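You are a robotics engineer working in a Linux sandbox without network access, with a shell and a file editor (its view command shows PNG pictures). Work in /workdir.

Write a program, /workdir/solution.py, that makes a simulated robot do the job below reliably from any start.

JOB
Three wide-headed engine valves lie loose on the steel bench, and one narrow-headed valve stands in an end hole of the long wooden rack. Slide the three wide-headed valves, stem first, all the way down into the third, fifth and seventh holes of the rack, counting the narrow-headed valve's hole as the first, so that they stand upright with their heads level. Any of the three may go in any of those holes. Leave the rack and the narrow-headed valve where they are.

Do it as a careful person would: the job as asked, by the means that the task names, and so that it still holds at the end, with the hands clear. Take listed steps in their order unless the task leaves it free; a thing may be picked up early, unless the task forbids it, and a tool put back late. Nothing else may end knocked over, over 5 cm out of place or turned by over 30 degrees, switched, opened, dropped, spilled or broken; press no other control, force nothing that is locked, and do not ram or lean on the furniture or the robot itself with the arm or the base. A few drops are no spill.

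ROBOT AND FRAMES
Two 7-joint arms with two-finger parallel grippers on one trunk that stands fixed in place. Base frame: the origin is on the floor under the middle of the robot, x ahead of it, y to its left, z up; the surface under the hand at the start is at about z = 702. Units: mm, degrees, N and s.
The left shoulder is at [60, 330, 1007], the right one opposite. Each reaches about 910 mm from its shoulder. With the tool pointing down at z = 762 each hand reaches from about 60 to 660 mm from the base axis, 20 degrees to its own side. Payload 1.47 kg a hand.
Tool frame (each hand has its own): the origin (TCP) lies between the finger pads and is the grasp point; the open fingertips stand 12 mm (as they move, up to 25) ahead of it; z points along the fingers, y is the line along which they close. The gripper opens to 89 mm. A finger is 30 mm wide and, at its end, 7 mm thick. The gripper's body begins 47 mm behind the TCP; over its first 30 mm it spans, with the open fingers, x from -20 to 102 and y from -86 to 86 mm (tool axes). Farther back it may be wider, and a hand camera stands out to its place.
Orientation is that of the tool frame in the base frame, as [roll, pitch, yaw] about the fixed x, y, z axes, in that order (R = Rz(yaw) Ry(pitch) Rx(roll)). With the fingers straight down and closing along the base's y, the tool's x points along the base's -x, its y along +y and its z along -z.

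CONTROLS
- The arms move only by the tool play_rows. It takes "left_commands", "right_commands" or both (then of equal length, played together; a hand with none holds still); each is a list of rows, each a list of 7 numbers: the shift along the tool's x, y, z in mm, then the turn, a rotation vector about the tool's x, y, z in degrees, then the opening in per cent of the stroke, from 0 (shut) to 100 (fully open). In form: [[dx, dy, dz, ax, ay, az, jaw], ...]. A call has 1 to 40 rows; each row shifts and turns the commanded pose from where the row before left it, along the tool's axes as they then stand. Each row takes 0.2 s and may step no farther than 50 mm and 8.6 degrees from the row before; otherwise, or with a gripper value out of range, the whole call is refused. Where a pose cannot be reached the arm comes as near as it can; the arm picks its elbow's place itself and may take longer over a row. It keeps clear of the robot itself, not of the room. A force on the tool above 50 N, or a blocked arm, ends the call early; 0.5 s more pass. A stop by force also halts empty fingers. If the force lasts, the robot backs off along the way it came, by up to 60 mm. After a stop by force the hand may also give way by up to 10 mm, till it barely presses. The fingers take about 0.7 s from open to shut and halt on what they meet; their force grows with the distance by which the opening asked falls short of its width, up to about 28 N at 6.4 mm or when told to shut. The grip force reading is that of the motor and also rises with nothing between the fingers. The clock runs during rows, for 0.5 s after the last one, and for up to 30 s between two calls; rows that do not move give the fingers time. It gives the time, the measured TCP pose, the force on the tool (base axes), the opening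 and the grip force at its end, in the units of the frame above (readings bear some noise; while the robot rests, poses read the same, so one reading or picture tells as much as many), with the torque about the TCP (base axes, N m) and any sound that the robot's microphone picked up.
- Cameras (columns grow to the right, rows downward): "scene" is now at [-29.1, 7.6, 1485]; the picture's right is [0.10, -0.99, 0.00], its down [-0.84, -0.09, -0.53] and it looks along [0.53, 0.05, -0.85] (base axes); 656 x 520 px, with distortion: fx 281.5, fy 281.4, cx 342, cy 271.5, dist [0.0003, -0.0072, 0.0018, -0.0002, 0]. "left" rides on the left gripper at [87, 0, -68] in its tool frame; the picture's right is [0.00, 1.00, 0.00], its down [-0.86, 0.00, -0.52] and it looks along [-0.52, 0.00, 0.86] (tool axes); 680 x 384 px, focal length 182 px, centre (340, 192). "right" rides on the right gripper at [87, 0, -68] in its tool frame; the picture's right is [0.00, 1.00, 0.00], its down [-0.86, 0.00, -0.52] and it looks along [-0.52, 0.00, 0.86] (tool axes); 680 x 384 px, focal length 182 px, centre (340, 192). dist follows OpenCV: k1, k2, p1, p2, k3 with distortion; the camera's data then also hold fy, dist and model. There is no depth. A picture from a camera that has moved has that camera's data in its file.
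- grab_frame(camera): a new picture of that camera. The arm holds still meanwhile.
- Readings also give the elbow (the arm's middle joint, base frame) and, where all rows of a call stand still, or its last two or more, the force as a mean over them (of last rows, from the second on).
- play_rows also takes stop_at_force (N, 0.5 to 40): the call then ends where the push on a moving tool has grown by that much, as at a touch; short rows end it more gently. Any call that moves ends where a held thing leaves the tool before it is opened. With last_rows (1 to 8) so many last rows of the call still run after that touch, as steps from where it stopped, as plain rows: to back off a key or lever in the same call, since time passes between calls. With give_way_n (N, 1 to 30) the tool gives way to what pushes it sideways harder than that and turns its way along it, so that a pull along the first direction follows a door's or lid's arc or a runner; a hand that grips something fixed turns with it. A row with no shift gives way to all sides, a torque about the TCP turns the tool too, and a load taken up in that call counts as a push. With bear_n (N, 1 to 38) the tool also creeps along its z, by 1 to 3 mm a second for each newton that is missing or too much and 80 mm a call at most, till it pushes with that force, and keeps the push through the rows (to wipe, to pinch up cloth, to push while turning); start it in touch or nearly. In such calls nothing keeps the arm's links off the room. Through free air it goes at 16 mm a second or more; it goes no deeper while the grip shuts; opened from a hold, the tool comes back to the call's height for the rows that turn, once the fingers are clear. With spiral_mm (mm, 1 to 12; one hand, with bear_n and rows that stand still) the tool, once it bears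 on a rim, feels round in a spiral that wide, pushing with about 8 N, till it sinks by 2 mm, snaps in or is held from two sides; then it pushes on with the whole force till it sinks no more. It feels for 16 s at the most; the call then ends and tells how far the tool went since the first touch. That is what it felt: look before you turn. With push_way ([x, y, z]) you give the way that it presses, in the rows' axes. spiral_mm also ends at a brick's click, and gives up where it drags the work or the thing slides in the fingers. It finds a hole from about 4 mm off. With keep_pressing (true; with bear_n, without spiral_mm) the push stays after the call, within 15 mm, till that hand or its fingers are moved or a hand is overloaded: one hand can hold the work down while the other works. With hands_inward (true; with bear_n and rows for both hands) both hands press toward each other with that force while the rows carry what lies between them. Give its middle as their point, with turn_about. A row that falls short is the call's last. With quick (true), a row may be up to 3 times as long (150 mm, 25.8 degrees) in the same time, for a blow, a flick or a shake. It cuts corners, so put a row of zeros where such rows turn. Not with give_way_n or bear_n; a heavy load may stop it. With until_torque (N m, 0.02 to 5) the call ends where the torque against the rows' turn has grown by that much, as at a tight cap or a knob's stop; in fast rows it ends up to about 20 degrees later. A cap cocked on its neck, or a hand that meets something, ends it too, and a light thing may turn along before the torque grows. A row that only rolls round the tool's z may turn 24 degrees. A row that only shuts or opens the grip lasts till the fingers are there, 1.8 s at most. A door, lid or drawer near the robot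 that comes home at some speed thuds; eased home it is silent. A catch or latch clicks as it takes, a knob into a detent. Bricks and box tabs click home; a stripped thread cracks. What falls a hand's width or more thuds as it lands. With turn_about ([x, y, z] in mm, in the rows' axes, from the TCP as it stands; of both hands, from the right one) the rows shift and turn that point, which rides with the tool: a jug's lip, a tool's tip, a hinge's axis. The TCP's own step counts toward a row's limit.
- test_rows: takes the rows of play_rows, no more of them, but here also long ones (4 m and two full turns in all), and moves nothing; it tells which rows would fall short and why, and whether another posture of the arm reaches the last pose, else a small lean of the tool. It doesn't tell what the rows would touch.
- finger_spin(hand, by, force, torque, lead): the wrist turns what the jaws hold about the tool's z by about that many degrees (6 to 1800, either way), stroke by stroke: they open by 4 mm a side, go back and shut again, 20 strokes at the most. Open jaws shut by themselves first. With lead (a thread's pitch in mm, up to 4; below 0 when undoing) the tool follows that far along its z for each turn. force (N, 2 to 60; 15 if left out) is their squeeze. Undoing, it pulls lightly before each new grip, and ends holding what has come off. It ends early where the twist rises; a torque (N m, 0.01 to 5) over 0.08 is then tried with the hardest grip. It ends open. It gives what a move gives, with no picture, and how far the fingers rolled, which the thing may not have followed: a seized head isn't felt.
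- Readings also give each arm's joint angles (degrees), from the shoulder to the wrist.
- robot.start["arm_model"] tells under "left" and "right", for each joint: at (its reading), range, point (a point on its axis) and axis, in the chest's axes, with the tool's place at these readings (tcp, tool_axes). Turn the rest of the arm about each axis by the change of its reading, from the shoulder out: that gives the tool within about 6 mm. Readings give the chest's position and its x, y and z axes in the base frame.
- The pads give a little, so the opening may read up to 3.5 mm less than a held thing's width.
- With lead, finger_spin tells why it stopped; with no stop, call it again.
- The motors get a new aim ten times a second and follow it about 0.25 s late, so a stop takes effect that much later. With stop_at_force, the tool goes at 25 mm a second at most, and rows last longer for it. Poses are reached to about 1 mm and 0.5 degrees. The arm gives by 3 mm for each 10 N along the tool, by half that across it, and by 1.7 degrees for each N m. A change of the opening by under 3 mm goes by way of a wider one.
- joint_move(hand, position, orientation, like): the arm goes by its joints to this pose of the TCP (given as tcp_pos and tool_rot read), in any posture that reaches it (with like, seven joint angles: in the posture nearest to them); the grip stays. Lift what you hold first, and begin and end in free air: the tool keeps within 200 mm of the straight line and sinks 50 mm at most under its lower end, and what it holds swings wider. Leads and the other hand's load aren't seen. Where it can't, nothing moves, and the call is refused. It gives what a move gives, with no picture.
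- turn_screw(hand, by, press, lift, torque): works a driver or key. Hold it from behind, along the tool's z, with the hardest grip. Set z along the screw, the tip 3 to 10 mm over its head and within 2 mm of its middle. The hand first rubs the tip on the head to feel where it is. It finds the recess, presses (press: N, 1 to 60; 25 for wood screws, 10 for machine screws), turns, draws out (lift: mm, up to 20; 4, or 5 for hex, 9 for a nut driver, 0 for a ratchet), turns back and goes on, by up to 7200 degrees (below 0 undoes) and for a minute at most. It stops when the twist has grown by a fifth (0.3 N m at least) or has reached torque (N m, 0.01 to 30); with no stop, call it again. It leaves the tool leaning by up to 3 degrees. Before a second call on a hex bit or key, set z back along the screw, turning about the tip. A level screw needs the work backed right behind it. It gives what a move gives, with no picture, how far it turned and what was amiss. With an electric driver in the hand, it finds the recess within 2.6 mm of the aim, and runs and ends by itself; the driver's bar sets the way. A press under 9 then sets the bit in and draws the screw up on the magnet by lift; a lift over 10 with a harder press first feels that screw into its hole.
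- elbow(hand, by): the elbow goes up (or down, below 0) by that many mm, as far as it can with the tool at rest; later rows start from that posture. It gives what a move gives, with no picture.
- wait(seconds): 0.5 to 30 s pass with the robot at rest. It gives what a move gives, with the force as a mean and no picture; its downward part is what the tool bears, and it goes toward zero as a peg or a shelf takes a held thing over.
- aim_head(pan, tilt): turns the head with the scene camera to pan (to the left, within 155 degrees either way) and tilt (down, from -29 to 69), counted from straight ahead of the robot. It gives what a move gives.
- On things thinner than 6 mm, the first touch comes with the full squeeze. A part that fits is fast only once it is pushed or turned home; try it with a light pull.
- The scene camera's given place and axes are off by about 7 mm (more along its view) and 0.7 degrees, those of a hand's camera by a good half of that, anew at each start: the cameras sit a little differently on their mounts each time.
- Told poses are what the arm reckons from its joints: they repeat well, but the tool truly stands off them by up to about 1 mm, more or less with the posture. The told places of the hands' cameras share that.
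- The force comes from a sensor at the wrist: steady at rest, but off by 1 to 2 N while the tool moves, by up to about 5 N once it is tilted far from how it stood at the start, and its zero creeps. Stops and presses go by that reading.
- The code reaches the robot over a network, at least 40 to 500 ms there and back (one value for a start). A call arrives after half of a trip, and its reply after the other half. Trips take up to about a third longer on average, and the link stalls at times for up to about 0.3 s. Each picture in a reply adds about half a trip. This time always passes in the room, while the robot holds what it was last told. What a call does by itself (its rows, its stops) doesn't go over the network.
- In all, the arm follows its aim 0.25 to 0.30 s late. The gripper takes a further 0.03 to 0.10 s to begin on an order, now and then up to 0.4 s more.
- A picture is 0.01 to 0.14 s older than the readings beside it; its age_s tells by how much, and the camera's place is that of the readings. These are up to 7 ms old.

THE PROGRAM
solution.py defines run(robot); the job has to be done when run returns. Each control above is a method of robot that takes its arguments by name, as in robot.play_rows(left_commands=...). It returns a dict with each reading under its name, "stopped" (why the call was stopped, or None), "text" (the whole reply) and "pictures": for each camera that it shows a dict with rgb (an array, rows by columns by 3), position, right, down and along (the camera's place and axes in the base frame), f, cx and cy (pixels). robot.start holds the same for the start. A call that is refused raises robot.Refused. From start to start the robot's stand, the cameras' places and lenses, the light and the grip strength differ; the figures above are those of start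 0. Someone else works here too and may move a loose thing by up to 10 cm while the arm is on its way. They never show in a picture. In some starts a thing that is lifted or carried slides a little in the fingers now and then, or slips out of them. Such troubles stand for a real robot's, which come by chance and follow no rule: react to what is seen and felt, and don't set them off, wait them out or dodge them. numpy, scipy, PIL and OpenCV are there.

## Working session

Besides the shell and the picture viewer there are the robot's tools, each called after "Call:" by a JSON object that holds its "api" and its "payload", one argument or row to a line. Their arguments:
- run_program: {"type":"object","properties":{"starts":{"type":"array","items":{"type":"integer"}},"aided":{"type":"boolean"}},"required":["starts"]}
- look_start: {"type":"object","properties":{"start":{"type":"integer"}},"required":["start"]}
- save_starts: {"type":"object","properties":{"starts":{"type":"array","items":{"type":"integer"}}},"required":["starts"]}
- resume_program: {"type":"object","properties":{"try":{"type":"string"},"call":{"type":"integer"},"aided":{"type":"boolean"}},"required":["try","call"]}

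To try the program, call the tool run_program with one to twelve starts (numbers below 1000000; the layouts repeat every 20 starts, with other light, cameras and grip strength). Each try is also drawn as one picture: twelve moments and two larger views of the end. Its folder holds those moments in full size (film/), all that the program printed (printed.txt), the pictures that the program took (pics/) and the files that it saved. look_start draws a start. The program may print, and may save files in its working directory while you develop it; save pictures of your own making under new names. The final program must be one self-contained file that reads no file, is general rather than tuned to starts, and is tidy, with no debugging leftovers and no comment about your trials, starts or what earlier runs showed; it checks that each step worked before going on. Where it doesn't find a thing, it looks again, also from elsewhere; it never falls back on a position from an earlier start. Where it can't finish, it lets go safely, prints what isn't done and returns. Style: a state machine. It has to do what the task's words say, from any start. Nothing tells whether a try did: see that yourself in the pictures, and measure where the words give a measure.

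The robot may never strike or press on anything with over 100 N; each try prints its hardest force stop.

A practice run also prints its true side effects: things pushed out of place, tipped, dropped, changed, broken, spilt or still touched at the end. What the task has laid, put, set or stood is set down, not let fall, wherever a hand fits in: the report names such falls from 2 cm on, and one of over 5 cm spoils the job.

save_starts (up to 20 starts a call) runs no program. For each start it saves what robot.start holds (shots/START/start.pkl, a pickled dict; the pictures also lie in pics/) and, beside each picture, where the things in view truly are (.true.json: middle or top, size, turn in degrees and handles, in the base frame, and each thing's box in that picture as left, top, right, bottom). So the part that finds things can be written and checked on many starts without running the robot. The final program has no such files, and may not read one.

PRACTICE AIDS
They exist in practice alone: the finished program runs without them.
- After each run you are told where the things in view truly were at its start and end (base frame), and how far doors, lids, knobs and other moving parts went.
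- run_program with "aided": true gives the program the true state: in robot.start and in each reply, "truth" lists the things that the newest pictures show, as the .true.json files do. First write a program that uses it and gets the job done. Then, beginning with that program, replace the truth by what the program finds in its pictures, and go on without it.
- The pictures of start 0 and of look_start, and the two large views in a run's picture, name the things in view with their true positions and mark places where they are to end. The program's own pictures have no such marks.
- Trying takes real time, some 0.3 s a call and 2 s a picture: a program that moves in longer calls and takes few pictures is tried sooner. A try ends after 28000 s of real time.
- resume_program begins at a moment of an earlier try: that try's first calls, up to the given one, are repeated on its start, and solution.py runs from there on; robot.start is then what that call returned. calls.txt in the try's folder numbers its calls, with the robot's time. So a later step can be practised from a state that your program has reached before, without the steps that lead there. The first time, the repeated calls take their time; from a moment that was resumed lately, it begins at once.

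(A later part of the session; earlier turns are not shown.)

View /tmp/o.png

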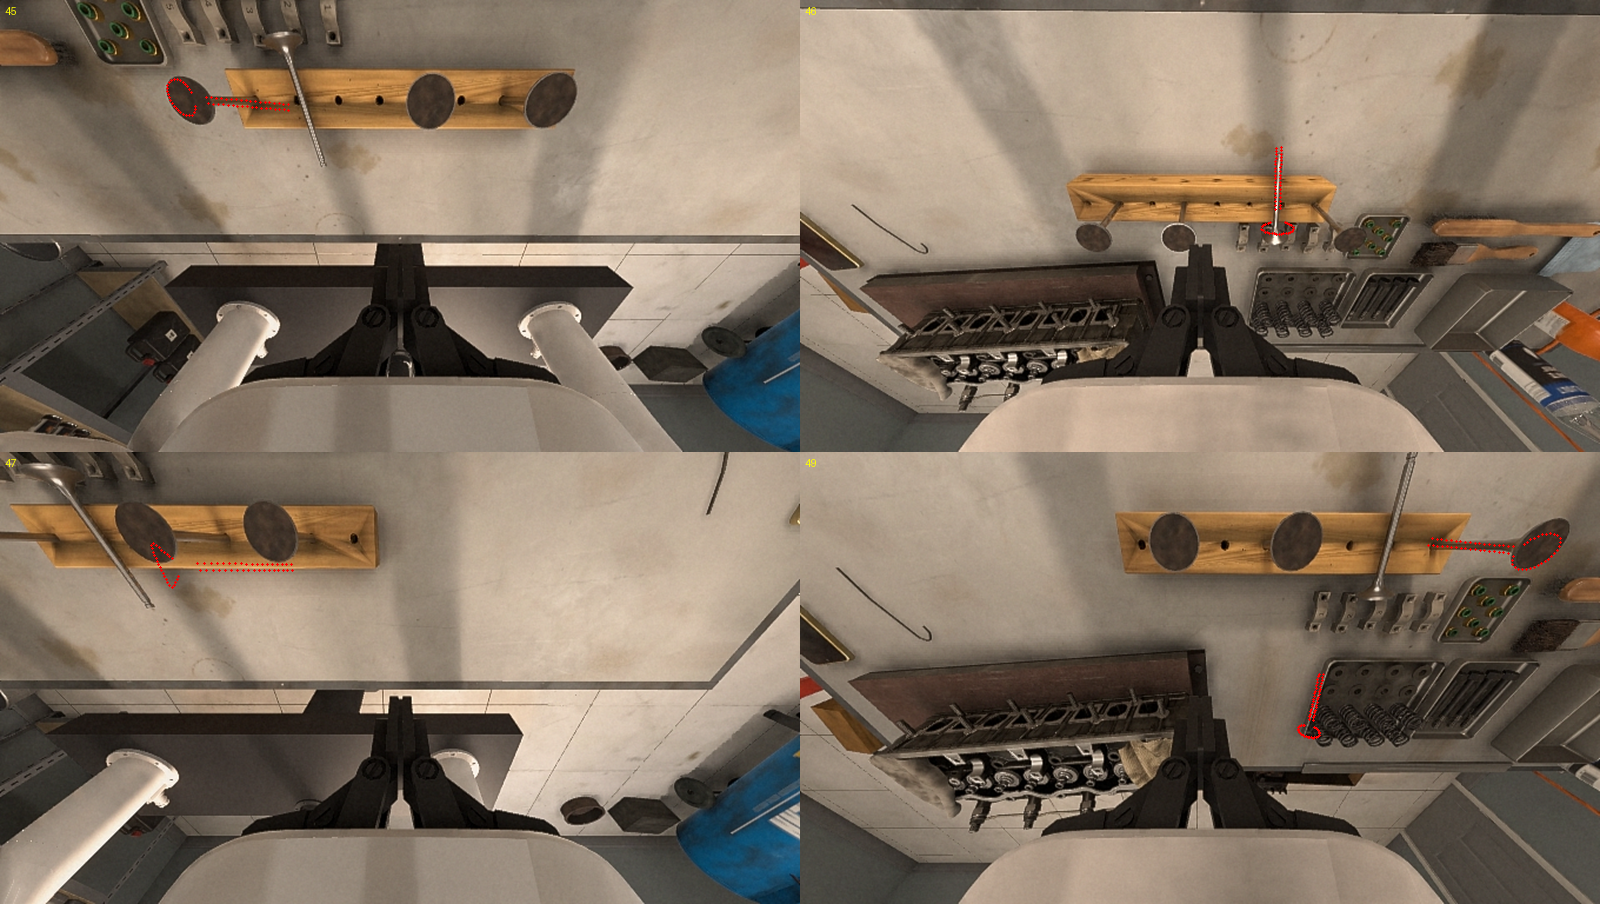

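```bash
cd /workdir/dev; ls; ls src; wc -l src/*; cat src/10_head.py src/20_view.py
```

```text
base.py
brief.py
build.sh
drops.py
e1.py
e2.py
e3.py
e4.py
e5.py
ed.py
kin.py
lib.py
loose.pkl
mk_set.py
mont.py
slips.py
src
t_held.py
t_kin.py
t_kin2.py
t_kin3.py
t_loose.py
t_lying.py
t_mc.py
t_rack.py
t_rel.py
t_stand.py
tail_dev.py
v_close.py
v_held.py
v_lying.py
v_rack.py
v_tip.py
v_wide.py
x_drop.py
x_map.py
x_push.py
x_release.py
10_head.py
20_view.py
30_rack.py
40_lying.py
50_upright.py
60_arm.py
70_plan.py
80_job.py
  208 src/10_head.py
  165 src/20_view.py
  108 src/30_rack.py
  163 src/40_lying.py
  126 src/50_upright.py
  139 src/60_arm.py
  213 src/70_plan.py
  428 src/80_job.py
 1550 total
"""Stand three loose inlet valves in holes 3, 5 and 7 of a wooden rack.

A hand grips a lying valve by the stem, just under the head, turns it upright
close over the bench and carries it with the head above level fingers. The
hand's camera then shows head, tip and hole in one picture, by which the tip is
steered into the hole. Units: mm, degrees, N; places are in the base frame.
"""
from dataclasses import dataclass, replace
from enum import Enum, auto
from functools import cached_property
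from itertools import islice, product

import cv2
import numpy as np
from scipy.ndimage import map_coordinates
from scipy.optimize import least_squares
from scipy.spatial.transform import Rotation

# The parts.
BENCH_Z = 702.0
RACK_SIZE = np.array([385.0, 60.0, 50.0])
HOLE_COUNT, HOLE_PITCH, HOLE_DEPTH = 8, 48.0, 42.0
WANTED_HOLES = (3, 5, 7)
VALVE_LENGTH, STEM_RADIUS, HEAD_RADIUS = 131.0, 3.5, 20.0
FACE_RADIUS, NARROW_FACE_RADIUS = 19.0, 16.0
LYING_TILT = 82.7
UP = np.array([0.0, 0.0, 1.0])


# ---------------------------------------------------------------- geometry

def unit(vector):
    vector = np.asarray(vector, float)
    return vector / np.linalg.norm(vector, axis=-1, keepdims=True)


def direction(heading, tilt=90.0):
    """Unit vector that leans from straight down by `tilt` toward `heading`."""
    heading, tilt = np.radians(heading), np.radians(tilt)
    return np.array([np.sin(tilt) * np.cos(heading), np.sin(tilt) * np.sin(heading),
                     -np.cos(tilt)])


def hold_axes(heading, pitch=0.0, roll=0.0):
    """Tool axes for a stem that points toward `heading`, with the camera on the head's side.
    At pitch 0 the fingers point down, at 90 they are level and the camera is on top."""
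    x, z = -direction(heading, 90 - pitch), direction(heading + 180, pitch)
    return np.column_stack([x, np.cross(z, x), z]) @ turn([roll, 0, 0])


def heading_of(vector):
    return np.degrees(np.arctan2(vector[1], vector[0]))


def wrapped(angle):
    return (angle + 180.0) % 360.0 - 180.0


def turn(rotation_vector):
    return Rotation.from_rotvec(rotation_vector, degrees=True).as_matrix()


def turn_of(matrix):
    return Rotation.from_matrix(matrix).as_rotvec(degrees=True)


def square_to(axis):
    """Two unit vectors square to `axis` and to each other."""
    first = unit(np.cross(axis, UP if abs(axis[2]) < 0.9 else [1.0, 0.0, 0.0]))
    return first, np.cross(axis, first)


def circle(centre, axis, radius, count):
    first, second = square_to(axis)
    angles = np.linspace(0, 2 * np.pi, count, endpoint=False)[:, None]
    return centre + radius * (np.cos(angles) * first + np.sin(angles) * second)


@dataclass
class Pose:
    """A frame: its origin, and its axes as columns."""
    origin: np.ndarray
    axes: np.ndarray

    def to_base(self, points):
        return np.asarray(points) @ self.axes.T + self.origin

    def to_local(self, points):
        return (np.asarray(points) - self.origin) @ self.axes

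    def shifted(self, shift):
        return Pose(self.origin + shift, self.axes)

    def is_near(self, other, distance, angle):
        return (np.linalg.norm(self.origin - other.origin) < distance
                and np.linalg.norm(turn_of(self.axes.T @ other.axes)) < angle)


@dataclass(eq=False)
class Valve:
    """A valve, by the middle of its face and the direction of its stem."""
    face: np.ndarray
    axis: np.ndarray

    @classmethod
    def about(cls, middle, heading, tilt):
        axis = direction(heading, tilt)
        return cls(middle - axis * VALVE_LENGTH / 2, axis)

    @classmethod
    def lying(cls, middle, heading, bench, tilt=LYING_TILT):
        """A valve that touches the bench with its tip, the rim of its head or both."""
        rise, run = np.cos(np.radians(tilt)), np.sin(np.radians(tilt))
        height = max(STEM_RADIUS * run + rise * VALVE_LENGTH / 2,
                     HEAD_RADIUS * run - rise * VALVE_LENGTH / 2)
        return cls.about(np.array([middle[0], middle[1], bench + height]), heading, tilt)

    def at(self, distance):
        return self.face + np.multiply.outer(distance, self.axis)

    @property
    def tip(self):
        return self.at(VALVE_LENGTH)

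    @property
    def middle(self):
        return self.at(VALVE_LENGTH / 2)

    @property
    def heading(self):
        return heading_of(self.axis)

    @property
    def tilt(self):
        return np.degrees(np.arccos(np.clip(-self.axis[2], -1, 1)))

    @property
    def lies_flat(self):
        return abs(self.tilt - LYING_TILT) < 1

    @property
    def frame(self):
        return Pose(self.face, hold_axes(self.heading, 90 - self.tilt))

    def is_near(self, other, distance, angle):
        return (np.linalg.norm(self.middle - other.middle) < distance
                and self.axis @ other.axis > np.cos(np.radians(angle)))

    def to_base(self, pose):
        return Valve(pose.to_base(self.face), pose.axes @ self.axis)

    def to_local(self, pose):
        return Valve(pose.to_local(self.face), self.axis @ pose.axes)

    def surface(self):
        """Points spread over the valve."""
        return np.vstack([circle(self.at(1.5), self.axis, HEAD_RADIUS, 12),
                          self.at(np.linspace(10, VALVE_LENGTH, 16))])

    def distance(self, points):
        """Distance of points from the valve, taken as a disc and a rod."""
        offset = points - self.face
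        along = offset @ self.axis
        radial = np.linalg.norm(offset - along[..., None] * self.axis, axis=-1)
        gaps = [np.hypot(np.maximum(np.maximum(-along, along - length), 0),
                         np.maximum(radial - radius, 0))
                for length, radius in ((5, HEAD_RADIUS), (12, 11), (VALVE_LENGTH, STEM_RADIUS))]
        return np.min(gaps, axis=0)


@dataclass
class Rack:
    """The rack; `heading` is the direction in which its holes are counted."""
    x: float
    y: float
    heading: float
    bench: float = BENCH_Z

    @property
    def pose(self):
        return Pose(np.array([self.x, self.y, self.bench + RACK_SIZE[2] / 2]),
                    turn(UP * self.heading))

    @property
    def top(self):
        return self.bench + RACK_SIZE[2]

    @property
    def front(self):
        """Level direction from the rack toward the robot's side of it."""
        side = direction(self.heading + 90)
        return side if side[0] < 0 else -side

    def hole(self, number):
        """The middle of a hole's mouth."""
        along = (number - (HOLE_COUNT + 1) / 2) * HOLE_PITCH
        return self.pose.to_base([along, 0, RACK_SIZE[2] / 2])

    def seated(self, number):
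        """A valve that stands all the way down in a hole."""
        return Valve(self.hole(number) + UP * (VALVE_LENGTH - HOLE_DEPTH), -UP)

    def corners(self):
        return self.pose.to_base(np.array(list(product((-0.5, 0.5), repeat=3))) * RACK_SIZE)

    def distance(self, points):
        outside = np.abs(self.pose.to_local(points)) - RACK_SIZE / 2
        return np.linalg.norm(np.maximum(outside, 0), axis=-1) + np.minimum(outside.max(-1), 0)


# ---------------------------------------------------------------- pictures

EDGE_BINS = 18
CROSS = cv2.getStructuringElement(cv2.MORPH_CROSS, (3, 3))


class View:
    """A picture with its camera. `mount` corrects the camera's told place: a shift
    and a turn in its own axes. `opening` is that of the fingers in a hand's picture."""

    def __init__(self, picture, mount=np.zeros(6), opening=None):
        self.rgb = picture["rgb"].astype(np.float32)
        self.grey = self.rgb.mean(axis=2)
        axes = np.column_stack([picture["right"], picture["down"], picture["along"]])
        self.told = Pose(np.array(picture["position"], float),
                         Rotation.from_matrix(axes).as_matrix())
        self.focal = np.array([picture["f"], picture.get("fy", picture["f"])], float)
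        self.centre = np.array([picture["cx"], picture["cy"]], float)
        self.distortion = np.array(picture.get("dist", np.zeros(5)), float)
        self.set_mount(mount)
        self.clear = self.clear_of_hand(opening)
        self.wood = self.wood_colour()

    def set_mount(self, mount):
        self.pose = Pose(self.told.to_base(mount[:3]), self.told.axes @ turn(mount[3:]))

    def clear_of_hand(self, opening):
        """1 where the picture isn't covered by the hand that carries the camera."""
        clear = np.ones(self.grey.shape, np.uint8)
        if opening is not None:
            gap, tip = opening * 0.85, 203 + opening * 0.2
            finger = np.array([(gap - 6, tip), (gap + 22, tip), (gap * 1.2 + 42, 265),
                               (gap * 1.1 + 80, 300), (gap * 1.1 + 175, 330), (gap * 1.1 + 190, 400),
                               (0, 400), (0, 330), (gap * 1.2 - 12, 330)])
            for side in (-1, 1):
                outline = finger * (side, 1) + (self.centre[0], 0)
                cv2.fillPoly(clear, [outline.astype(np.int32)], 0)
        return clear

    @cached_property
    def wooden(self):
        return (self.wood > 0.4 * self.grey + 5).astype(np.float32)

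    def wood_colour(self):
        """Red over blue, with the picture's grey as zero."""
        red, blue = self.rgb[..., 0], self.rgb[..., 2]
        lit = (self.grey > 60) & (self.grey < 235) & (np.abs(red - blue) < 0.3 * self.grey)
        cast = np.median(red[lit] / blue[lit]) if lit.any() else 1.0
        return red - cast * blue

    @cached_property
    def shade(self):
        """Brightness on a scale on which equal contrasts make equal steps."""
        return blurred(np.log(self.grey + 20), 0.7)

    @cached_property
    def edges(self):
        """For each direction of the normal, how plainly each pixel lies on an edge."""
        slope = slope_of(self.shade)
        return np.array([cv2.dilate(np.abs(edge_strength(slope, heading, 0.045)), CROSS)
                         for heading in np.arange(EDGE_BINS) * 180 / EDGE_BINS])

    @cached_property
    def smooth(self):
        strong = np.linalg.norm(slope_of(self.shade), axis=-1) > 0.055
        return cv2.dilate(strong.astype(np.uint8), CROSS) == 0

    @cached_property
    def bare(self):
        """1 where the picture is smooth and about as bright as most of it: bare bench."""
        usual = np.median(self.shade[self.smooth & (self.clear > 0)])
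        return (self.smooth & (self.shade > usual - 0.4)).astype(np.float32)

    def edge_evidence(self, pixels, normals):
        """From 0 to 1: an edge with that normal is there; 0.3 where the hand hides it."""
        bins = np.round(np.arctan2(normals[:, 1], normals[:, 0]) / np.pi * EDGE_BINS)
        columns, rows = np.moveaxis(np.round(pixels).astype(int), -1, 0)
        height, width = self.grey.shape
        found = self.edges[bins.astype(int) % EDGE_BINS,
                           rows.clip(0, height - 1), columns.clip(0, width - 1)]
        return np.where(self.shows(pixels), found, 0.3)

    def project(self, points):
        local = self.pose.to_local(points)
        flat = local[..., :2] / np.maximum(local[..., 2:], 1.0)
        if self.distortion.any():
            k1, k2, p1, p2, k3 = self.distortion
            x, y = flat[..., 0], flat[..., 1]
            r2 = np.minimum(x * x + y * y, 3.0)
            radial = 1 + r2 * (k1 + r2 * (k2 + r2 * k3))
            flat = np.stack([x * radial + 2 * p1 * x * y + p2 * (r2 + 2 * x * x),
                             y * radial + 2 * p2 * x * y + p1 * (r2 + 2 * y * y)], axis=-1)
        return flat * self.focal + self.centre

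    def at_height(self, pixel, height):
        """Where a pixel's line of sight meets a level (for a hand's camera)."""
        ray = self.pose.axes @ np.append((np.asarray(pixel) - self.centre) / self.focal, 1)
        return self.pose.origin + ray * (height - self.pose.origin[2]) / ray[2]

    def shows(self, pixels):
        return sample(self.clear, pixels, order=0, mode="constant") > 0

    def top_view(self, image, low, high, height, cell):
        """An image as seen from above on a level; its rows run along x. Also gives
        which cells are in sight, and their places."""
        xs, ys = (np.arange(low[i], high[i], cell) for i in (0, 1))
        places = np.stack(np.meshgrid(xs, ys, [height], indexing="ij"), axis=-1)[:, :, 0]
        pixels = self.project(places)
        return sample(image, pixels), self.shows(pixels), places


def sample(image, pixels, order=1, mode="nearest"):
    pixels = np.asarray(pixels, float)
    flat = pixels.reshape(-1, 2)
    values = map_coordinates(image, [flat[:, 1], flat[:, 0]], order=order, mode=mode)
    return values.reshape(pixels.shape[:-1])


def blurred(image, sigma):
    return cv2.GaussianBlur(image, (0, 0), sigma)


def square_grid(count, cell):
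    """Offsets of the cells of a square that reaches `count` cells from its middle."""
    steps = np.arange(-count, count + 1) * cell
    return np.stack(np.meshgrid(steps, steps, indexing="ij"), axis=-1)


def slope_of(image):
    return np.stack(np.gradient(image)[::-1], axis=-1)


def edge_strength(slope, heading, full):
    """From -1 to 1: how plainly an image falls or rises toward `heading`, and only so."""
    across = slope @ direction(heading)[:2]
    along = slope @ direction(heading + 90)[:2]
    strength = np.clip((np.abs(across) - 1.5 * np.abs(along)) / full * 1.3 - 0.3, 0, 1)
    return (np.sign(across) * strength).astype(np.float32)


def normals_of(tangents):
    return unit(np.stack([tangents[..., 1], -tangents[..., 0]], axis=-1) + 1e-9)


def outward(ring):
    """Outward normals of a closed convex line of pixels."""
    normals = normals_of(np.roll(ring, -1, axis=0) - np.roll(ring, 1, axis=0))
    return normals * np.sign(np.sum(normals * (ring - ring.mean(axis=0))))


def steepest_rise(image, pixels, normals, reach):
    """Along each normal: the pixel where the image rises most steeply, and how steeply."""
    steps = np.arange(-reach, reach + 0.01, 0.25)
    lines = pixels[:, None] + steps[:, None] * normals[:, None]
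    rise = (sample(image, lines + 0.75 * normals[:, None])
            - sample(image, lines - 0.75 * normals[:, None]))
    peak = rise.argmax(axis=1)
    strength = rise.max(axis=1)
    near = np.abs(steps - steps[peak][:, None]) <= 2
    weight = np.maximum(rise - 0.6 * strength[:, None], 0) * near + 1e-9
    offset = (weight * steps).sum(axis=1) / weight.sum(axis=1)
    inside = (peak > 0) & (peak < len(steps) - 1)
    return pixels + offset[:, None] * normals, strength * inside
```

```bash
cd /workdir/dev; cat src/50_upright.py
```

```text
# ---------------------------------------------------------------- finding upright valves

GLINT_AT, GLINT_RADIUS = 126.5, 2.9  # Where the groove near the tip catches the light.
STEM_PIXELS = 4.1  # Half the width of a held valve's stem in the picture, near its tip.


def grid_of(*ranges):
    return np.array(list(product(*ranges)))


def match_face(view, valve, shifts):
    """The shifted copy of a valve whose dark face fits best, with its score from 0 to 1."""
    ring = circle(valve.face, valve.axis, FACE_RADIUS, 40)
    normals = outward(view.project(ring))
    pixels = view.project(ring + shifts[:, None])
    rise = sample(view.shade, pixels + 1.5 * normals) - sample(view.shade, pixels - 1.5 * normals)
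    scores = np.clip(rise / 0.25, -0.3, 1).mean(axis=1) + 0.05 * rise.mean(axis=1)
    return scores.max(), Valve(valve.face + shifts[scores.argmax()], valve.axis)


def find_glint(view, valve):
    """The bright spot near a held valve's tip, moved onto the stem's middle line, or None."""
    window = np.round(view.project(valve.at(GLINT_AT))) + grid_of(range(-2, 3), range(-28, 19))
    around = np.array([(-2.5, 0), (2.5, 0), (-2, -2), (2, -2), (0, -3), (0, -6)])
    contrast = sample(view.grey, window) - sample(view.grey, window[:, None] + around).max(axis=1)
    if contrast.max() < 0.12 * np.median(view.grey):
        return None
    spot = window[contrast.argmax()] + grid_of(range(-2, 3), range(-2, 2))
    brightness = sample(view.grey, spot)
    weight = np.maximum(brightness - (brightness.max() + brightness.min()) / 2, 0)
    glint = weight @ spot / weight.sum()
    stem = glint - np.outer(range(3, 9), (0, 1))
    middles = []
    for side in (-1, 1):
        edge, strength = steepest_rise(view.rgb[..., 0], stem + (STEM_PIXELS * side, 0),
                                       np.tile((side, 0), (len(stem), 1)), 2.5)
        if np.median(strength) > 7:
            middles.append(np.median(edge[:, 0]) - STEM_PIXELS * side)
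    return np.array([np.mean(middles or glint[0]), glint[1]])


def fit_valve(view, valve, end_misses):
    """Fit a valve to the edge of its face and to what `end_misses` knows of its other end.
    None if the picture doesn't bear it out."""
    first, second = square_to(valve.axis)
    spokes = circle(np.zeros(3), valve.axis, FACE_RADIUS, 48)

    def model(values):
        return Valve(valve.face + values[:3],
                     unit(valve.axis + (values[3] * first + values[4] * second) / VALVE_LENGTH))

    def ring(values):
        fitted = model(values)
        square = unit(spokes - np.outer(spokes @ fitted.axis, fitted.axis))
        return view.project(fitted.face + FACE_RADIUS * square)

    def costs(values, found, normals, weights):
        miss = np.sum((ring(values) - found) * normals, axis=1)
        robust = np.sign(miss) * 0.5 * np.sqrt(np.log1p((miss / 0.5) ** 2))
        return np.concatenate([robust * weights, end_misses(model(values))])

    values = np.zeros(5)
    for reach in (4, 2.5, 2):
        normals = outward(ring(values))
        found, strength = steepest_rise(view.grey, ring(values), normals, reach)
        weights = np.sqrt(np.clip(strength / (0.1 * np.median(view.grey)) - 0.3, 0, 1))
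        values = least_squares(costs, values, args=(found, normals, weights)).x
    close = np.abs(np.sum((ring(values) - found) * normals, axis=1)) < 0.8
    return model(values) if np.mean(close & (weights > 0.4)) > 0.5 else None


def find_held(view, tool, guess):
    """The upright valve between the fingers, which may have slid from `guess`, or None."""
    shifts = grid_of(np.arange(-22, 13, 1.5), np.arange(-3, 3.1, 1.0), np.arange(-12, 19, 1.5))
    swung = [Valve(guess.face, turn(tool.axes[:, 1] * angle) @ guess.axis)
             for angle in (-14, -7, 0, 7, 14)]
    score, valve = max((match_face(view, valve, shifts @ tool.axes.T) for valve in swung),
                       key=lambda match: match[0])
    glint = find_glint(view, valve) if score > 0.5 else None
    if glint is None:
        return None

    def glint_misses(valve):
        toward = view.pose.origin - valve.face
        toward = unit(toward - (toward @ valve.axis) * valve.axis)
        return 4 * (view.project(valve.at(GLINT_AT) + GLINT_RADIUS * toward) - glint)

    return fit_valve(view, valve, glint_misses)


def find_hole(view, guess):
    """The dark mouth of the hole nearest to `guess`, seen from above, or None."""
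    shifts = grid_of(np.arange(-14, 14.1, 0.5), np.arange(-14, 14.1, 0.5), [0])
    away = unit((guess - view.pose.origin) * (1, 1, 0))
    spokes = circle(np.zeros(3), UP, 1.0, 24)
    spokes = spokes[spokes @ away < 0.75]  # The held valve hides the far side.
    red = np.log(blurred(view.rgb[..., 0], 0.6) + 15)
    core, rim = (sample(red, view.project(guess + shifts[:, None] + radius * spokes))
                 for radius in (2.5, 6.5))
    contrast = np.percentile(rim, 20, axis=1) - core.mean(axis=1)
    if contrast.max() < 0.5:
        return None
    centre = guess + shifts[contrast.argmax()]
    for _ in range(2):
        pixels = view.project(centre + 4.5 * spokes)
        found, _ = steepest_rise(view.rgb[..., 0], pixels, unit(pixels - view.project(centre)), 2.5)
        radii = [np.linalg.norm(view.at_height(pixel, guess[2]) - centre) for pixel in found]
        terms = np.column_stack([spokes[:, :2], np.ones(len(spokes))])
        centre = centre + np.append(np.linalg.lstsq(terms, radii, rcond=None)[0][:2], 0)
    return centre


def face_over(view, rack, number, radius=FACE_RADIUS):
    """From 0 to 1: a smooth dark disc is where the face of a valve seated in that hole
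    would be."""
    face = rack.seated(number).face
    spokes = circle(np.zeros(3), UP, radius + 0.5, 32)
    if view.shows(view.project(face + 1.3 * spokes)).mean() < 0.9:
        return 0.0
    faces = face + grid_of(np.arange(-9, 9.1, 1.0), np.arange(-9, 9.1, 1.0), [0])[:, None]
    rim = view.edge_evidence(view.project(faces + spokes), outward(view.project(face + spokes)))
    inside = view.project(faces + np.vstack([0.3 * spokes, 0.7 * spokes]))
    plain = sample(view.smooth * (1 - view.wooden), inside, 0)
    return np.max(rim.mean(axis=1) * plain.mean(axis=1))
```

```bash
cd /workdir/dev; cat src/80_job.py
```

```text
# ---------------------------------------------------------------- the job

MOST_TROUBLES, MOST_MOVES = 14, 8


class State(Enum):
    LOCATE = auto()  # Find the rack roughly.
    CALIBRATE = auto()  # Measure the rack and the working hand's camera from three sides.
    SURVEY = auto()  # See which holes are filled and where valves lie.
    CHOOSE = auto()  # Pick a valve, a hole and an arm.
    INSPECT = auto()  # Look at the valve from close by.
    PLAN = auto()  # Find a free way for it that the arm can follow.
    GRASP = auto()
    MOVE = auto()  # Lay a valve that is hard to get at in the open.
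    RAISE = auto()  # Turn the valve upright.
    CARRY = auto()
    ALIGN = auto()  # Steer the tip over the hole.
    INSERT = auto()
    RELEASE = auto()
    RESEAT = auto()  # Take up a valve that leans in its hole.
    RECOVER = auto()  # Set down what is held and get clear.
    FINISH = auto()


class Job:
    def __init__(self, robot):
        self.robot = robot
        self.arms = [Arm(robot, "left"), Arm(robot, "right")]
        self.arm = None
        self.rack = None
        self.filled = set()
        self.lying = []
        self.passed_over = []  # Arms, kinds of grasp and valves for which no way was found.
        self.doubted = []  # Valves that a closer look or the fingers did not bear out.
        self.direct = True
        self.valve = self.number = self.grasp = self.path = None
        self.held = self.mouth = None
        self.misses = self.reseats = self.moves = self.vain_searches = 0
        self.troubles = []

    def run(self):
        handlers = {
            State.LOCATE: self.locate, State.CALIBRATE: self.calibrate,
            State.SURVEY: self.survey, State.CHOOSE: self.choose, State.INSPECT: self.inspect,
            State.PLAN: self.plan, State.GRASP: self.take, State.MOVE: self.move_into_open,
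            State.RAISE: self.turn_upright, State.CARRY: self.carry, State.ALIGN: self.align,
            State.INSERT: self.insert, State.RELEASE: self.release, State.RESEAT: self.reseat,
            State.RECOVER: self.recover}
        state = State.LOCATE
        while state is not State.FINISH:
            try:
                state = handlers[state]()
            except (Trouble, self.robot.Refused) as trouble:
                self.troubles.append(str(trouble))
                if state in (State.INSPECT, State.GRASP):
                    self.doubted.append(self.valve)
                hopeless = len(self.troubles) > MOST_TROUBLES + 2
                state = State.FINISH if hopeless else State.RECOVER
        self.finish()

    @property
    def bench(self):
        return self.rack.bench if self.rack else BENCH_Z

    @property
    def open_holes(self):
        return [number for number in WANTED_HOLES if number not in self.filled]

    @property
    def standing(self):
        return [self.rack.seated(number) for number in (1, *self.filled)]

    def obstacles(self, but):
        return [self.rack, *self.standing, *(valve for valve in self.lying if valve is not but)]

    # Looking round.

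    def locate(self):
        for arm in self.arms:
            arm.park(self.bench)
        for pan in np.roll((0, 30, -30), len(self.troubles)).tolist():
            self.robot.aim_head(pan=pan, tilt=55)
            view = View(self.robot.grab_frame(camera="scene")["pictures"]["scene"])
            rack = spot_rack(view, self.bench)
            if rack:
                self.rack = rack
                self.arm = min(self.arms, key=lambda arm: arm.sign * rack.y)
                self.arm.mount = None
                return State.CALIBRATE
        raise Trouble("the rack is nowhere to be seen")

    def look_from(self, ahead, aside, swing, pitch=0.0):
        """A picture from that far before the rack's middle and toward the arm's own side,
        with the hand swung round from facing the rack."""
        front, sign = self.rack.front, self.arm.sign
        axes = hold_axes(heading_of(-front) + sign * swing, pitch)
        camera = self.rack.pose.origin + ahead * front + sign * aside * np.cross(front, UP)
        origin = np.append((camera - axes @ CAMERA_AT)[:2], self.bench + TRAVEL_HEIGHT)
        self.arm.travel(Pose(origin, axes))
        return self.arm.look()

    def calibrate(self):
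        self.arm.grip(100)
        aside = 25 * (len(self.troubles) % 3)
        views = [self.look_from(130, aside, 0)]
        self.rack = spot_rack(views[0], self.bench) or self.rack
        views += [self.look_from(20, -30, 90, 25), self.look_from(0, aside, 180)]
        fit = fit_rack(views, self.rack, ends=2, mount=np.zeros(6))
        if not fit:
            raise Trouble("the rack could not be measured")
        rack, mount = fit
        first, last = (max(face_over(view, rack, number, NARROW_FACE_RADIUS) for view in views)
                       for number in (1, HOLE_COUNT))
        if abs(first - last) < 0.2:
            raise Trouble("the narrow-headed valve was not seen")
        self.rack = rack if first > last else replace(rack, heading=rack.heading + 180)
        self.arm.mount = mount
        return State.SURVEY

    def follow_rack(self, view):
        """Take note if a picture from above shows the rack in another place."""
        fit = fit_rack([view], self.rack, ends=1)
        if not fit:
            rough = spot_rack(view, self.bench)
            fit = rough and fit_rack([view], rough, ends=2)
        if fit:
            rack = fit[0]
            if abs(wrapped(rack.heading - self.rack.heading)) > 90:
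                rack = replace(rack, heading=rack.heading + 180)
            if any(np.linalg.norm(rack.hole(n) - self.rack.hole(n)) > 4 for n in WANTED_HOLES):
                self.rack = rack

    def doubts(self, valve):
        return sum(same_stem(valve, other) for other in self.doubted)

    def see_lying(self, view, expected=None):
        """Scores and places of the loose valves in a picture."""
        return [(score, valve) for score, valve in find_lying(view, self.rack, expected)
                if not any(same_in_view(view, valve, other) for other in self.standing)]

    def survey(self):
        self.filled, self.lying, matches = set(), [], []
        for viewpoint in ((-5, 0, 180), (140, 0, 0), (10, 220, 180), (10, -220, 180),
                          (0, 100, 0), (0, -100, 0)):
            try:
                view = self.look_from(*viewpoint)
            except self.robot.Refused:
                continue
            self.follow_rack(view)
            self.filled |= {n for n in WANTED_HOLES if face_over(view, self.rack, n) > 0.55}
            matches += self.see_lying(view) if self.open_holes else []
            self.lying = agreed(matches)
            if sum(not self.doubts(valve) for valve in self.lying) >= len(self.open_holes):
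                break
        return State.CHOOSE if self.open_holes else State.FINISH

    def choose(self):
        handy = [valve for valve in self.lying if find_grasp(valve, self.obstacles(valve), True)]

        def effort(option):
            """Valves that are hard to get at are moved first, others as a last resort.
            A level hand has most room when it works across the body."""
            direct, arm, number, valve = option
            detour = 0 if direct else 1.5 if valve in handy else -0.5
            aside = arm.sign * self.rack.hole(number)[1]
            return (self.doubts(valve) + detour, direct and aside > 0, arm is not self.arm,
                    aside, arm.sign * valve.middle[1])

        kinds = (True, False) if self.moves < MOST_MOVES else (True,)
        options = product(kinds, self.arms, self.open_holes, self.lying)
        for direct, arm, number, valve in sorted(options, key=effort):
            if any(how == (arm, direct) and same_stem(valve, known)
                   for how, known in self.passed_over):
                continue
            self.direct, self.valve, self.number = direct, valve, number
            self.grasp = find_grasp(valve, self.obstacles(valve), direct)
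            if self.grasp and arm is self.arm:
                return State.INSPECT
            if self.grasp:
                self.arm.park(self.bench)
                self.arm = arm
                return State.CALIBRATE if arm.mount is None else State.INSPECT
        self.passed_over = []
        self.vain_searches += 1
        raise Trouble("no loose valve was found that a hand can take")

    # Taking a valve.

    def pass_over(self):
        self.passed_over.append(((self.arm, self.direct), self.valve))
        self.arm.rise(self.bench)
        return State.CHOOSE

    @property
    def viewpoint(self):
        """The tool pose for a close look at the chosen valve, with its face in sight."""
        if self.direct:
            return self.grasp.above(LOOK_HEIGHT)
        return Pose(np.append(self.valve.at(GRIP_AT)[:2], self.bench + OVERHEAD),
                    hold_axes(self.valve.heading))

    def inspect(self):
        arm = self.arm
        arm.grip(self.grasp.jaw if self.direct else 100)
        if not arm.go_over(self.viewpoint, self.bench):
            return self.pass_over()
        for _ in range(3):
            if not arm.reaches([self.viewpoint]):
                return self.pass_over()
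            arm.follow([self.viewpoint], 35)
            seen = [valve for _, valve in self.see_lying(arm.look(), self.valve)
                    if valve.is_near(self.valve, 30, 28)]
            if not seen:
                raise Trouble("the valve is no longer where it was seen")
            self.lying = [seen[0] if valve is self.valve else valve for valve in self.lying]
            self.valve = seen[0]
            self.grasp = find_grasp(self.valve, self.obstacles(self.valve), self.direct)
            if self.grasp is None:
                return self.pass_over()
            if arm.pose.is_near(self.viewpoint, 10, 8):
                break
        return State.PLAN

    def plan(self):
        arm, grasp, obstacles = self.arm, self.grasp, self.obstacles(self.valve)
        if self.direct:
            ways = ways_to_hole(grasp, self.rack, self.number, arm.sign, obstacles)
        elif arm.go_over(grasp.above(WAY_DOWN), self.bench):
            ways = ways_into_open(grasp, self.rack, obstacles)
        else:
            return self.pass_over()
        self.path = next((path for path, test in islice(ways, 16) if arm.reaches(test)), None)
        return State.GRASP if self.path else self.pass_over()

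    def take(self):
        arm, grasp, valve = self.arm, self.grasp, self.valve
        arm.jaw = grasp.jaw
        arm.follow([grasp.above(45)] if self.direct else [grasp.above(WAY_DOWN), grasp.above(65)])
        if arm.follow([grasp.above(6), grasp.pose], [5, 2], touch=4):
            if not arm.pose.is_near(grasp.pose, 7, 4):
                raise Trouble("the fingers met something on their way down")
            arm.follow([arm.pose.shifted(UP * 3.5)])
        if self.direct:
            shifts = grid_of(np.arange(-8, 8.1), np.arange(-8, 8.1), np.arange(-3, 3.1))
            score, valve = match_face(arm.look(), valve, shifts @ grasp.pose.axes.T)
            if score < 0.45:
                raise Trouble("the valve is not between the fingers")
            self.held = between_fingers(valve.to_local(arm.pose))
        self.shut_fingers()
        self.misses = self.reseats = 0
        self.lying = [other for other in self.lying if other is not self.valve]
        return State.RAISE if self.direct else State.MOVE

    def shut_fingers(self):
        self.arm.grip(0)
        if not 5 < self.arm.opening < 11:
            self.arm.grip(GRASP_JAW + 20)
            raise Trouble("the fingers did not shut on the valve")

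    def set_down(self, pose):
        """Lower the held valve onto the bench, open the fingers and lift them clear."""
        arm = self.arm
        arm.follow([pose], 2, touch=4)
        arm.grip(self.grasp.jaw)
        self.held = None
        arm.follow([arm.pose.shifted(-arm.pose.axes[:, 2] * 45)], 15)

    def move_into_open(self):
        self.moves += 1
        self.passed_over = []
        self.arm.follow(self.path[:-1])
        self.set_down(self.path[-1])
        self.arm.rise(self.bench)
        return State.SURVEY

    def turn_upright(self):
        self.arm.follow(self.path)
        return State.CARRY

    # Putting it in.

    def see_held(self, view):
        """Measure the valve in the fingers anew. None if the picture doesn't show it."""
        tool = self.arm.pose
        valve = find_held(view, tool, self.held.to_base(tool))
        if valve:
            self.held = valve.to_local(tool)
        return valve

    def carry(self):
        for _ in range(3):
            if self.see_held(self.arm.look()):
                self.arm.follow(carrying_path(self.arm.pose, self.held, self.rack, self.number))
                return State.ALIGN
            self.arm.follow([self.arm.pose.shifted(UP * 15 + self.rack.front * 8)])
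        raise Trouble("the valve could not be seen in the fingers")

    def align(self):
        arm = self.arm
        for attempt in range(7):
            view = arm.look()
            valve = self.see_held(view)
            self.mouth = find_hole(view, self.rack.hole(self.number))
            if valve is None or self.mouth is None:
                # From higher up and farther back, the tip hides less and has another ground.
                tip = self.rack.hole(self.number) + UP * (HOVER + 8) - self.rack.front * attempt
            elif max(np.linalg.norm((valve.tip - self.mouth)[:2]), valve.tilt) < 1.1 + attempt / 6:
                return State.INSERT
            else:
                tip = self.mouth + UP * HOVER
            arm.follow([upright_at(arm.pose, self.held, tip)], 10)
        raise Trouble("the tip could not be brought over the hole")

    def see_in_hole(self, guess):
        """The valve whose stem enters the hole, measured by its face; or None."""
        view = self.arm.look()
        shifts = grid_of(np.arange(-9, 9.1, 1.5), np.arange(-9, 9.1, 1.5), np.arange(-21, 13, 1.5))
        score, valve = match_face(view, guess, shifts)
        if score < 0.5:
            return None
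        return fit_valve(view, valve, lambda valve: np.cross(self.mouth - valve.face, valve.axis))

    def depth_of(self, valve):
        return self.mouth[2] - valve.tip[2]

    def insert(self):
        arm = self.arm
        depths, steps = (-6, 4, HOLE_DEPTH - 6, HOLE_DEPTH + 6), (4, 2, 4, 1.5)
        for force in (4, 6, 8):
            reached = self.depth_of(self.held.to_base(arm.pose))
            legs = [(upright_at(arm.pose, self.held, self.mouth - UP * depth), step)
                    for depth, step in zip(depths, steps) if depth > reached + 1]
            if legs:
                arm.follow(*zip(*legs), touch=force)
            valve = self.see_in_hole(self.held.to_base(arm.pose))
            if valve is None:
                break
            if self.depth_of(valve) > HOLE_DEPTH - 4:
                self.held = valve.to_local(arm.pose)
                return State.RELEASE
            if self.depth_of(valve) < 5:
                break
            self.held = valve.to_local(arm.pose)
        self.lift_out()
        self.misses += 1
        if self.misses > 4:
            raise Trouble("the stem did not go down the hole")
        return State.ALIGN

    def lift_out(self):
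        """Lift the held valve till its tip is over the rack."""
        lacking = self.rack.top + HOVER - self.arm.pose.to_base(self.held.tip)[2]
        if lacking > 0:
            self.arm.follow([self.arm.pose.shifted(UP * lacking)], 8)

    def release(self):
        arm = self.arm
        arm.grip(12, rows=6)  # The valve settles between fingers that are barely open.
        arm.grip(GRASP_JAW, rows=4)
        valve = self.see_in_hole(self.held.to_base(arm.pose))
        seated = valve is not None and self.depth_of(valve) > HOLE_DEPTH - 4
        if seated and valve.tilt > 1.9 and self.reseats < 3:
            self.held = valve.to_local(arm.pose)
            return State.RESEAT
        self.held = None
        arm.follow([backed_off(arm.pose)], 15)
        arm.rise(self.bench)
        if not seated:
            raise Trouble("the valve was not seen standing in its hole")
        self.passed_over = []
        return State.SURVEY

    def reseat(self):
        """Take a valve that has tipped against its hole's wall, to put it in anew."""
        arm = self.arm
        self.reseats += 1
        shift = (self.held.at(GRIP_AT) - self.grasp.held.at(GRIP_AT)) * (1, 0, 1)
        arm.follow([arm.pose.shifted(arm.pose.axes @ shift)], 3)
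        self.held = between_fingers(Valve(self.held.face - shift, self.held.axis))
        self.shut_fingers()
        self.lift_out()
        return State.ALIGN

    # Getting out of trouble.

    @property
    def over_rack(self):
        place = np.append(self.arm.pose.origin[:2], self.rack.top)
        return self.rack.distance(place) < 30

    def lay_down(self):
        """Take the held valve back the way it came, and lay it on the bench."""
        arm = self.arm
        if self.direct and self.over_rack:
            self.lift_out()
            arm.follow([arm.pose.shifted(self.rack.front * BEFORE_RACK)])
        nearest = np.argmin([np.linalg.norm(turn_of(arm.pose.axes.T @ pose.axes))
                             + np.linalg.norm(arm.pose.origin - pose.origin) / 10
                             for pose in self.path])
        arm.follow([self.path[nearest].shifted(UP * 15), *self.path[nearest::-1]])
        self.set_down(self.grasp.pose)

    def recover(self):
        arm = self.arm
        if arm:
            if arm.holds:
                self.lay_down()
            elif self.held and arm.pose.axes[2, 0] > 0.9 and self.over_rack:
                arm.grip(GRASP_JAW)  # Level fingers would catch the head of a valve in its hole.
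                arm.follow([backed_off(arm.pose)], 15)
            self.held = None
            arm.rise(self.bench)
        if len(self.troubles) > MOST_TROUBLES or self.vain_searches > 2:
            return State.FINISH
        return State.SURVEY if arm and arm.mount is not None else State.LOCATE

    def finish(self):
        if self.open_holes:
            numbers = ", ".join(map(str, self.open_holes))
            print(f"Not done: no valve stands in hole {numbers}; {self.troubles[-1]}.")
        else:
            print("Done: the three wide-headed valves stand in holes 3, 5 and 7.")


def run(robot):
    Job(robot).run()
```

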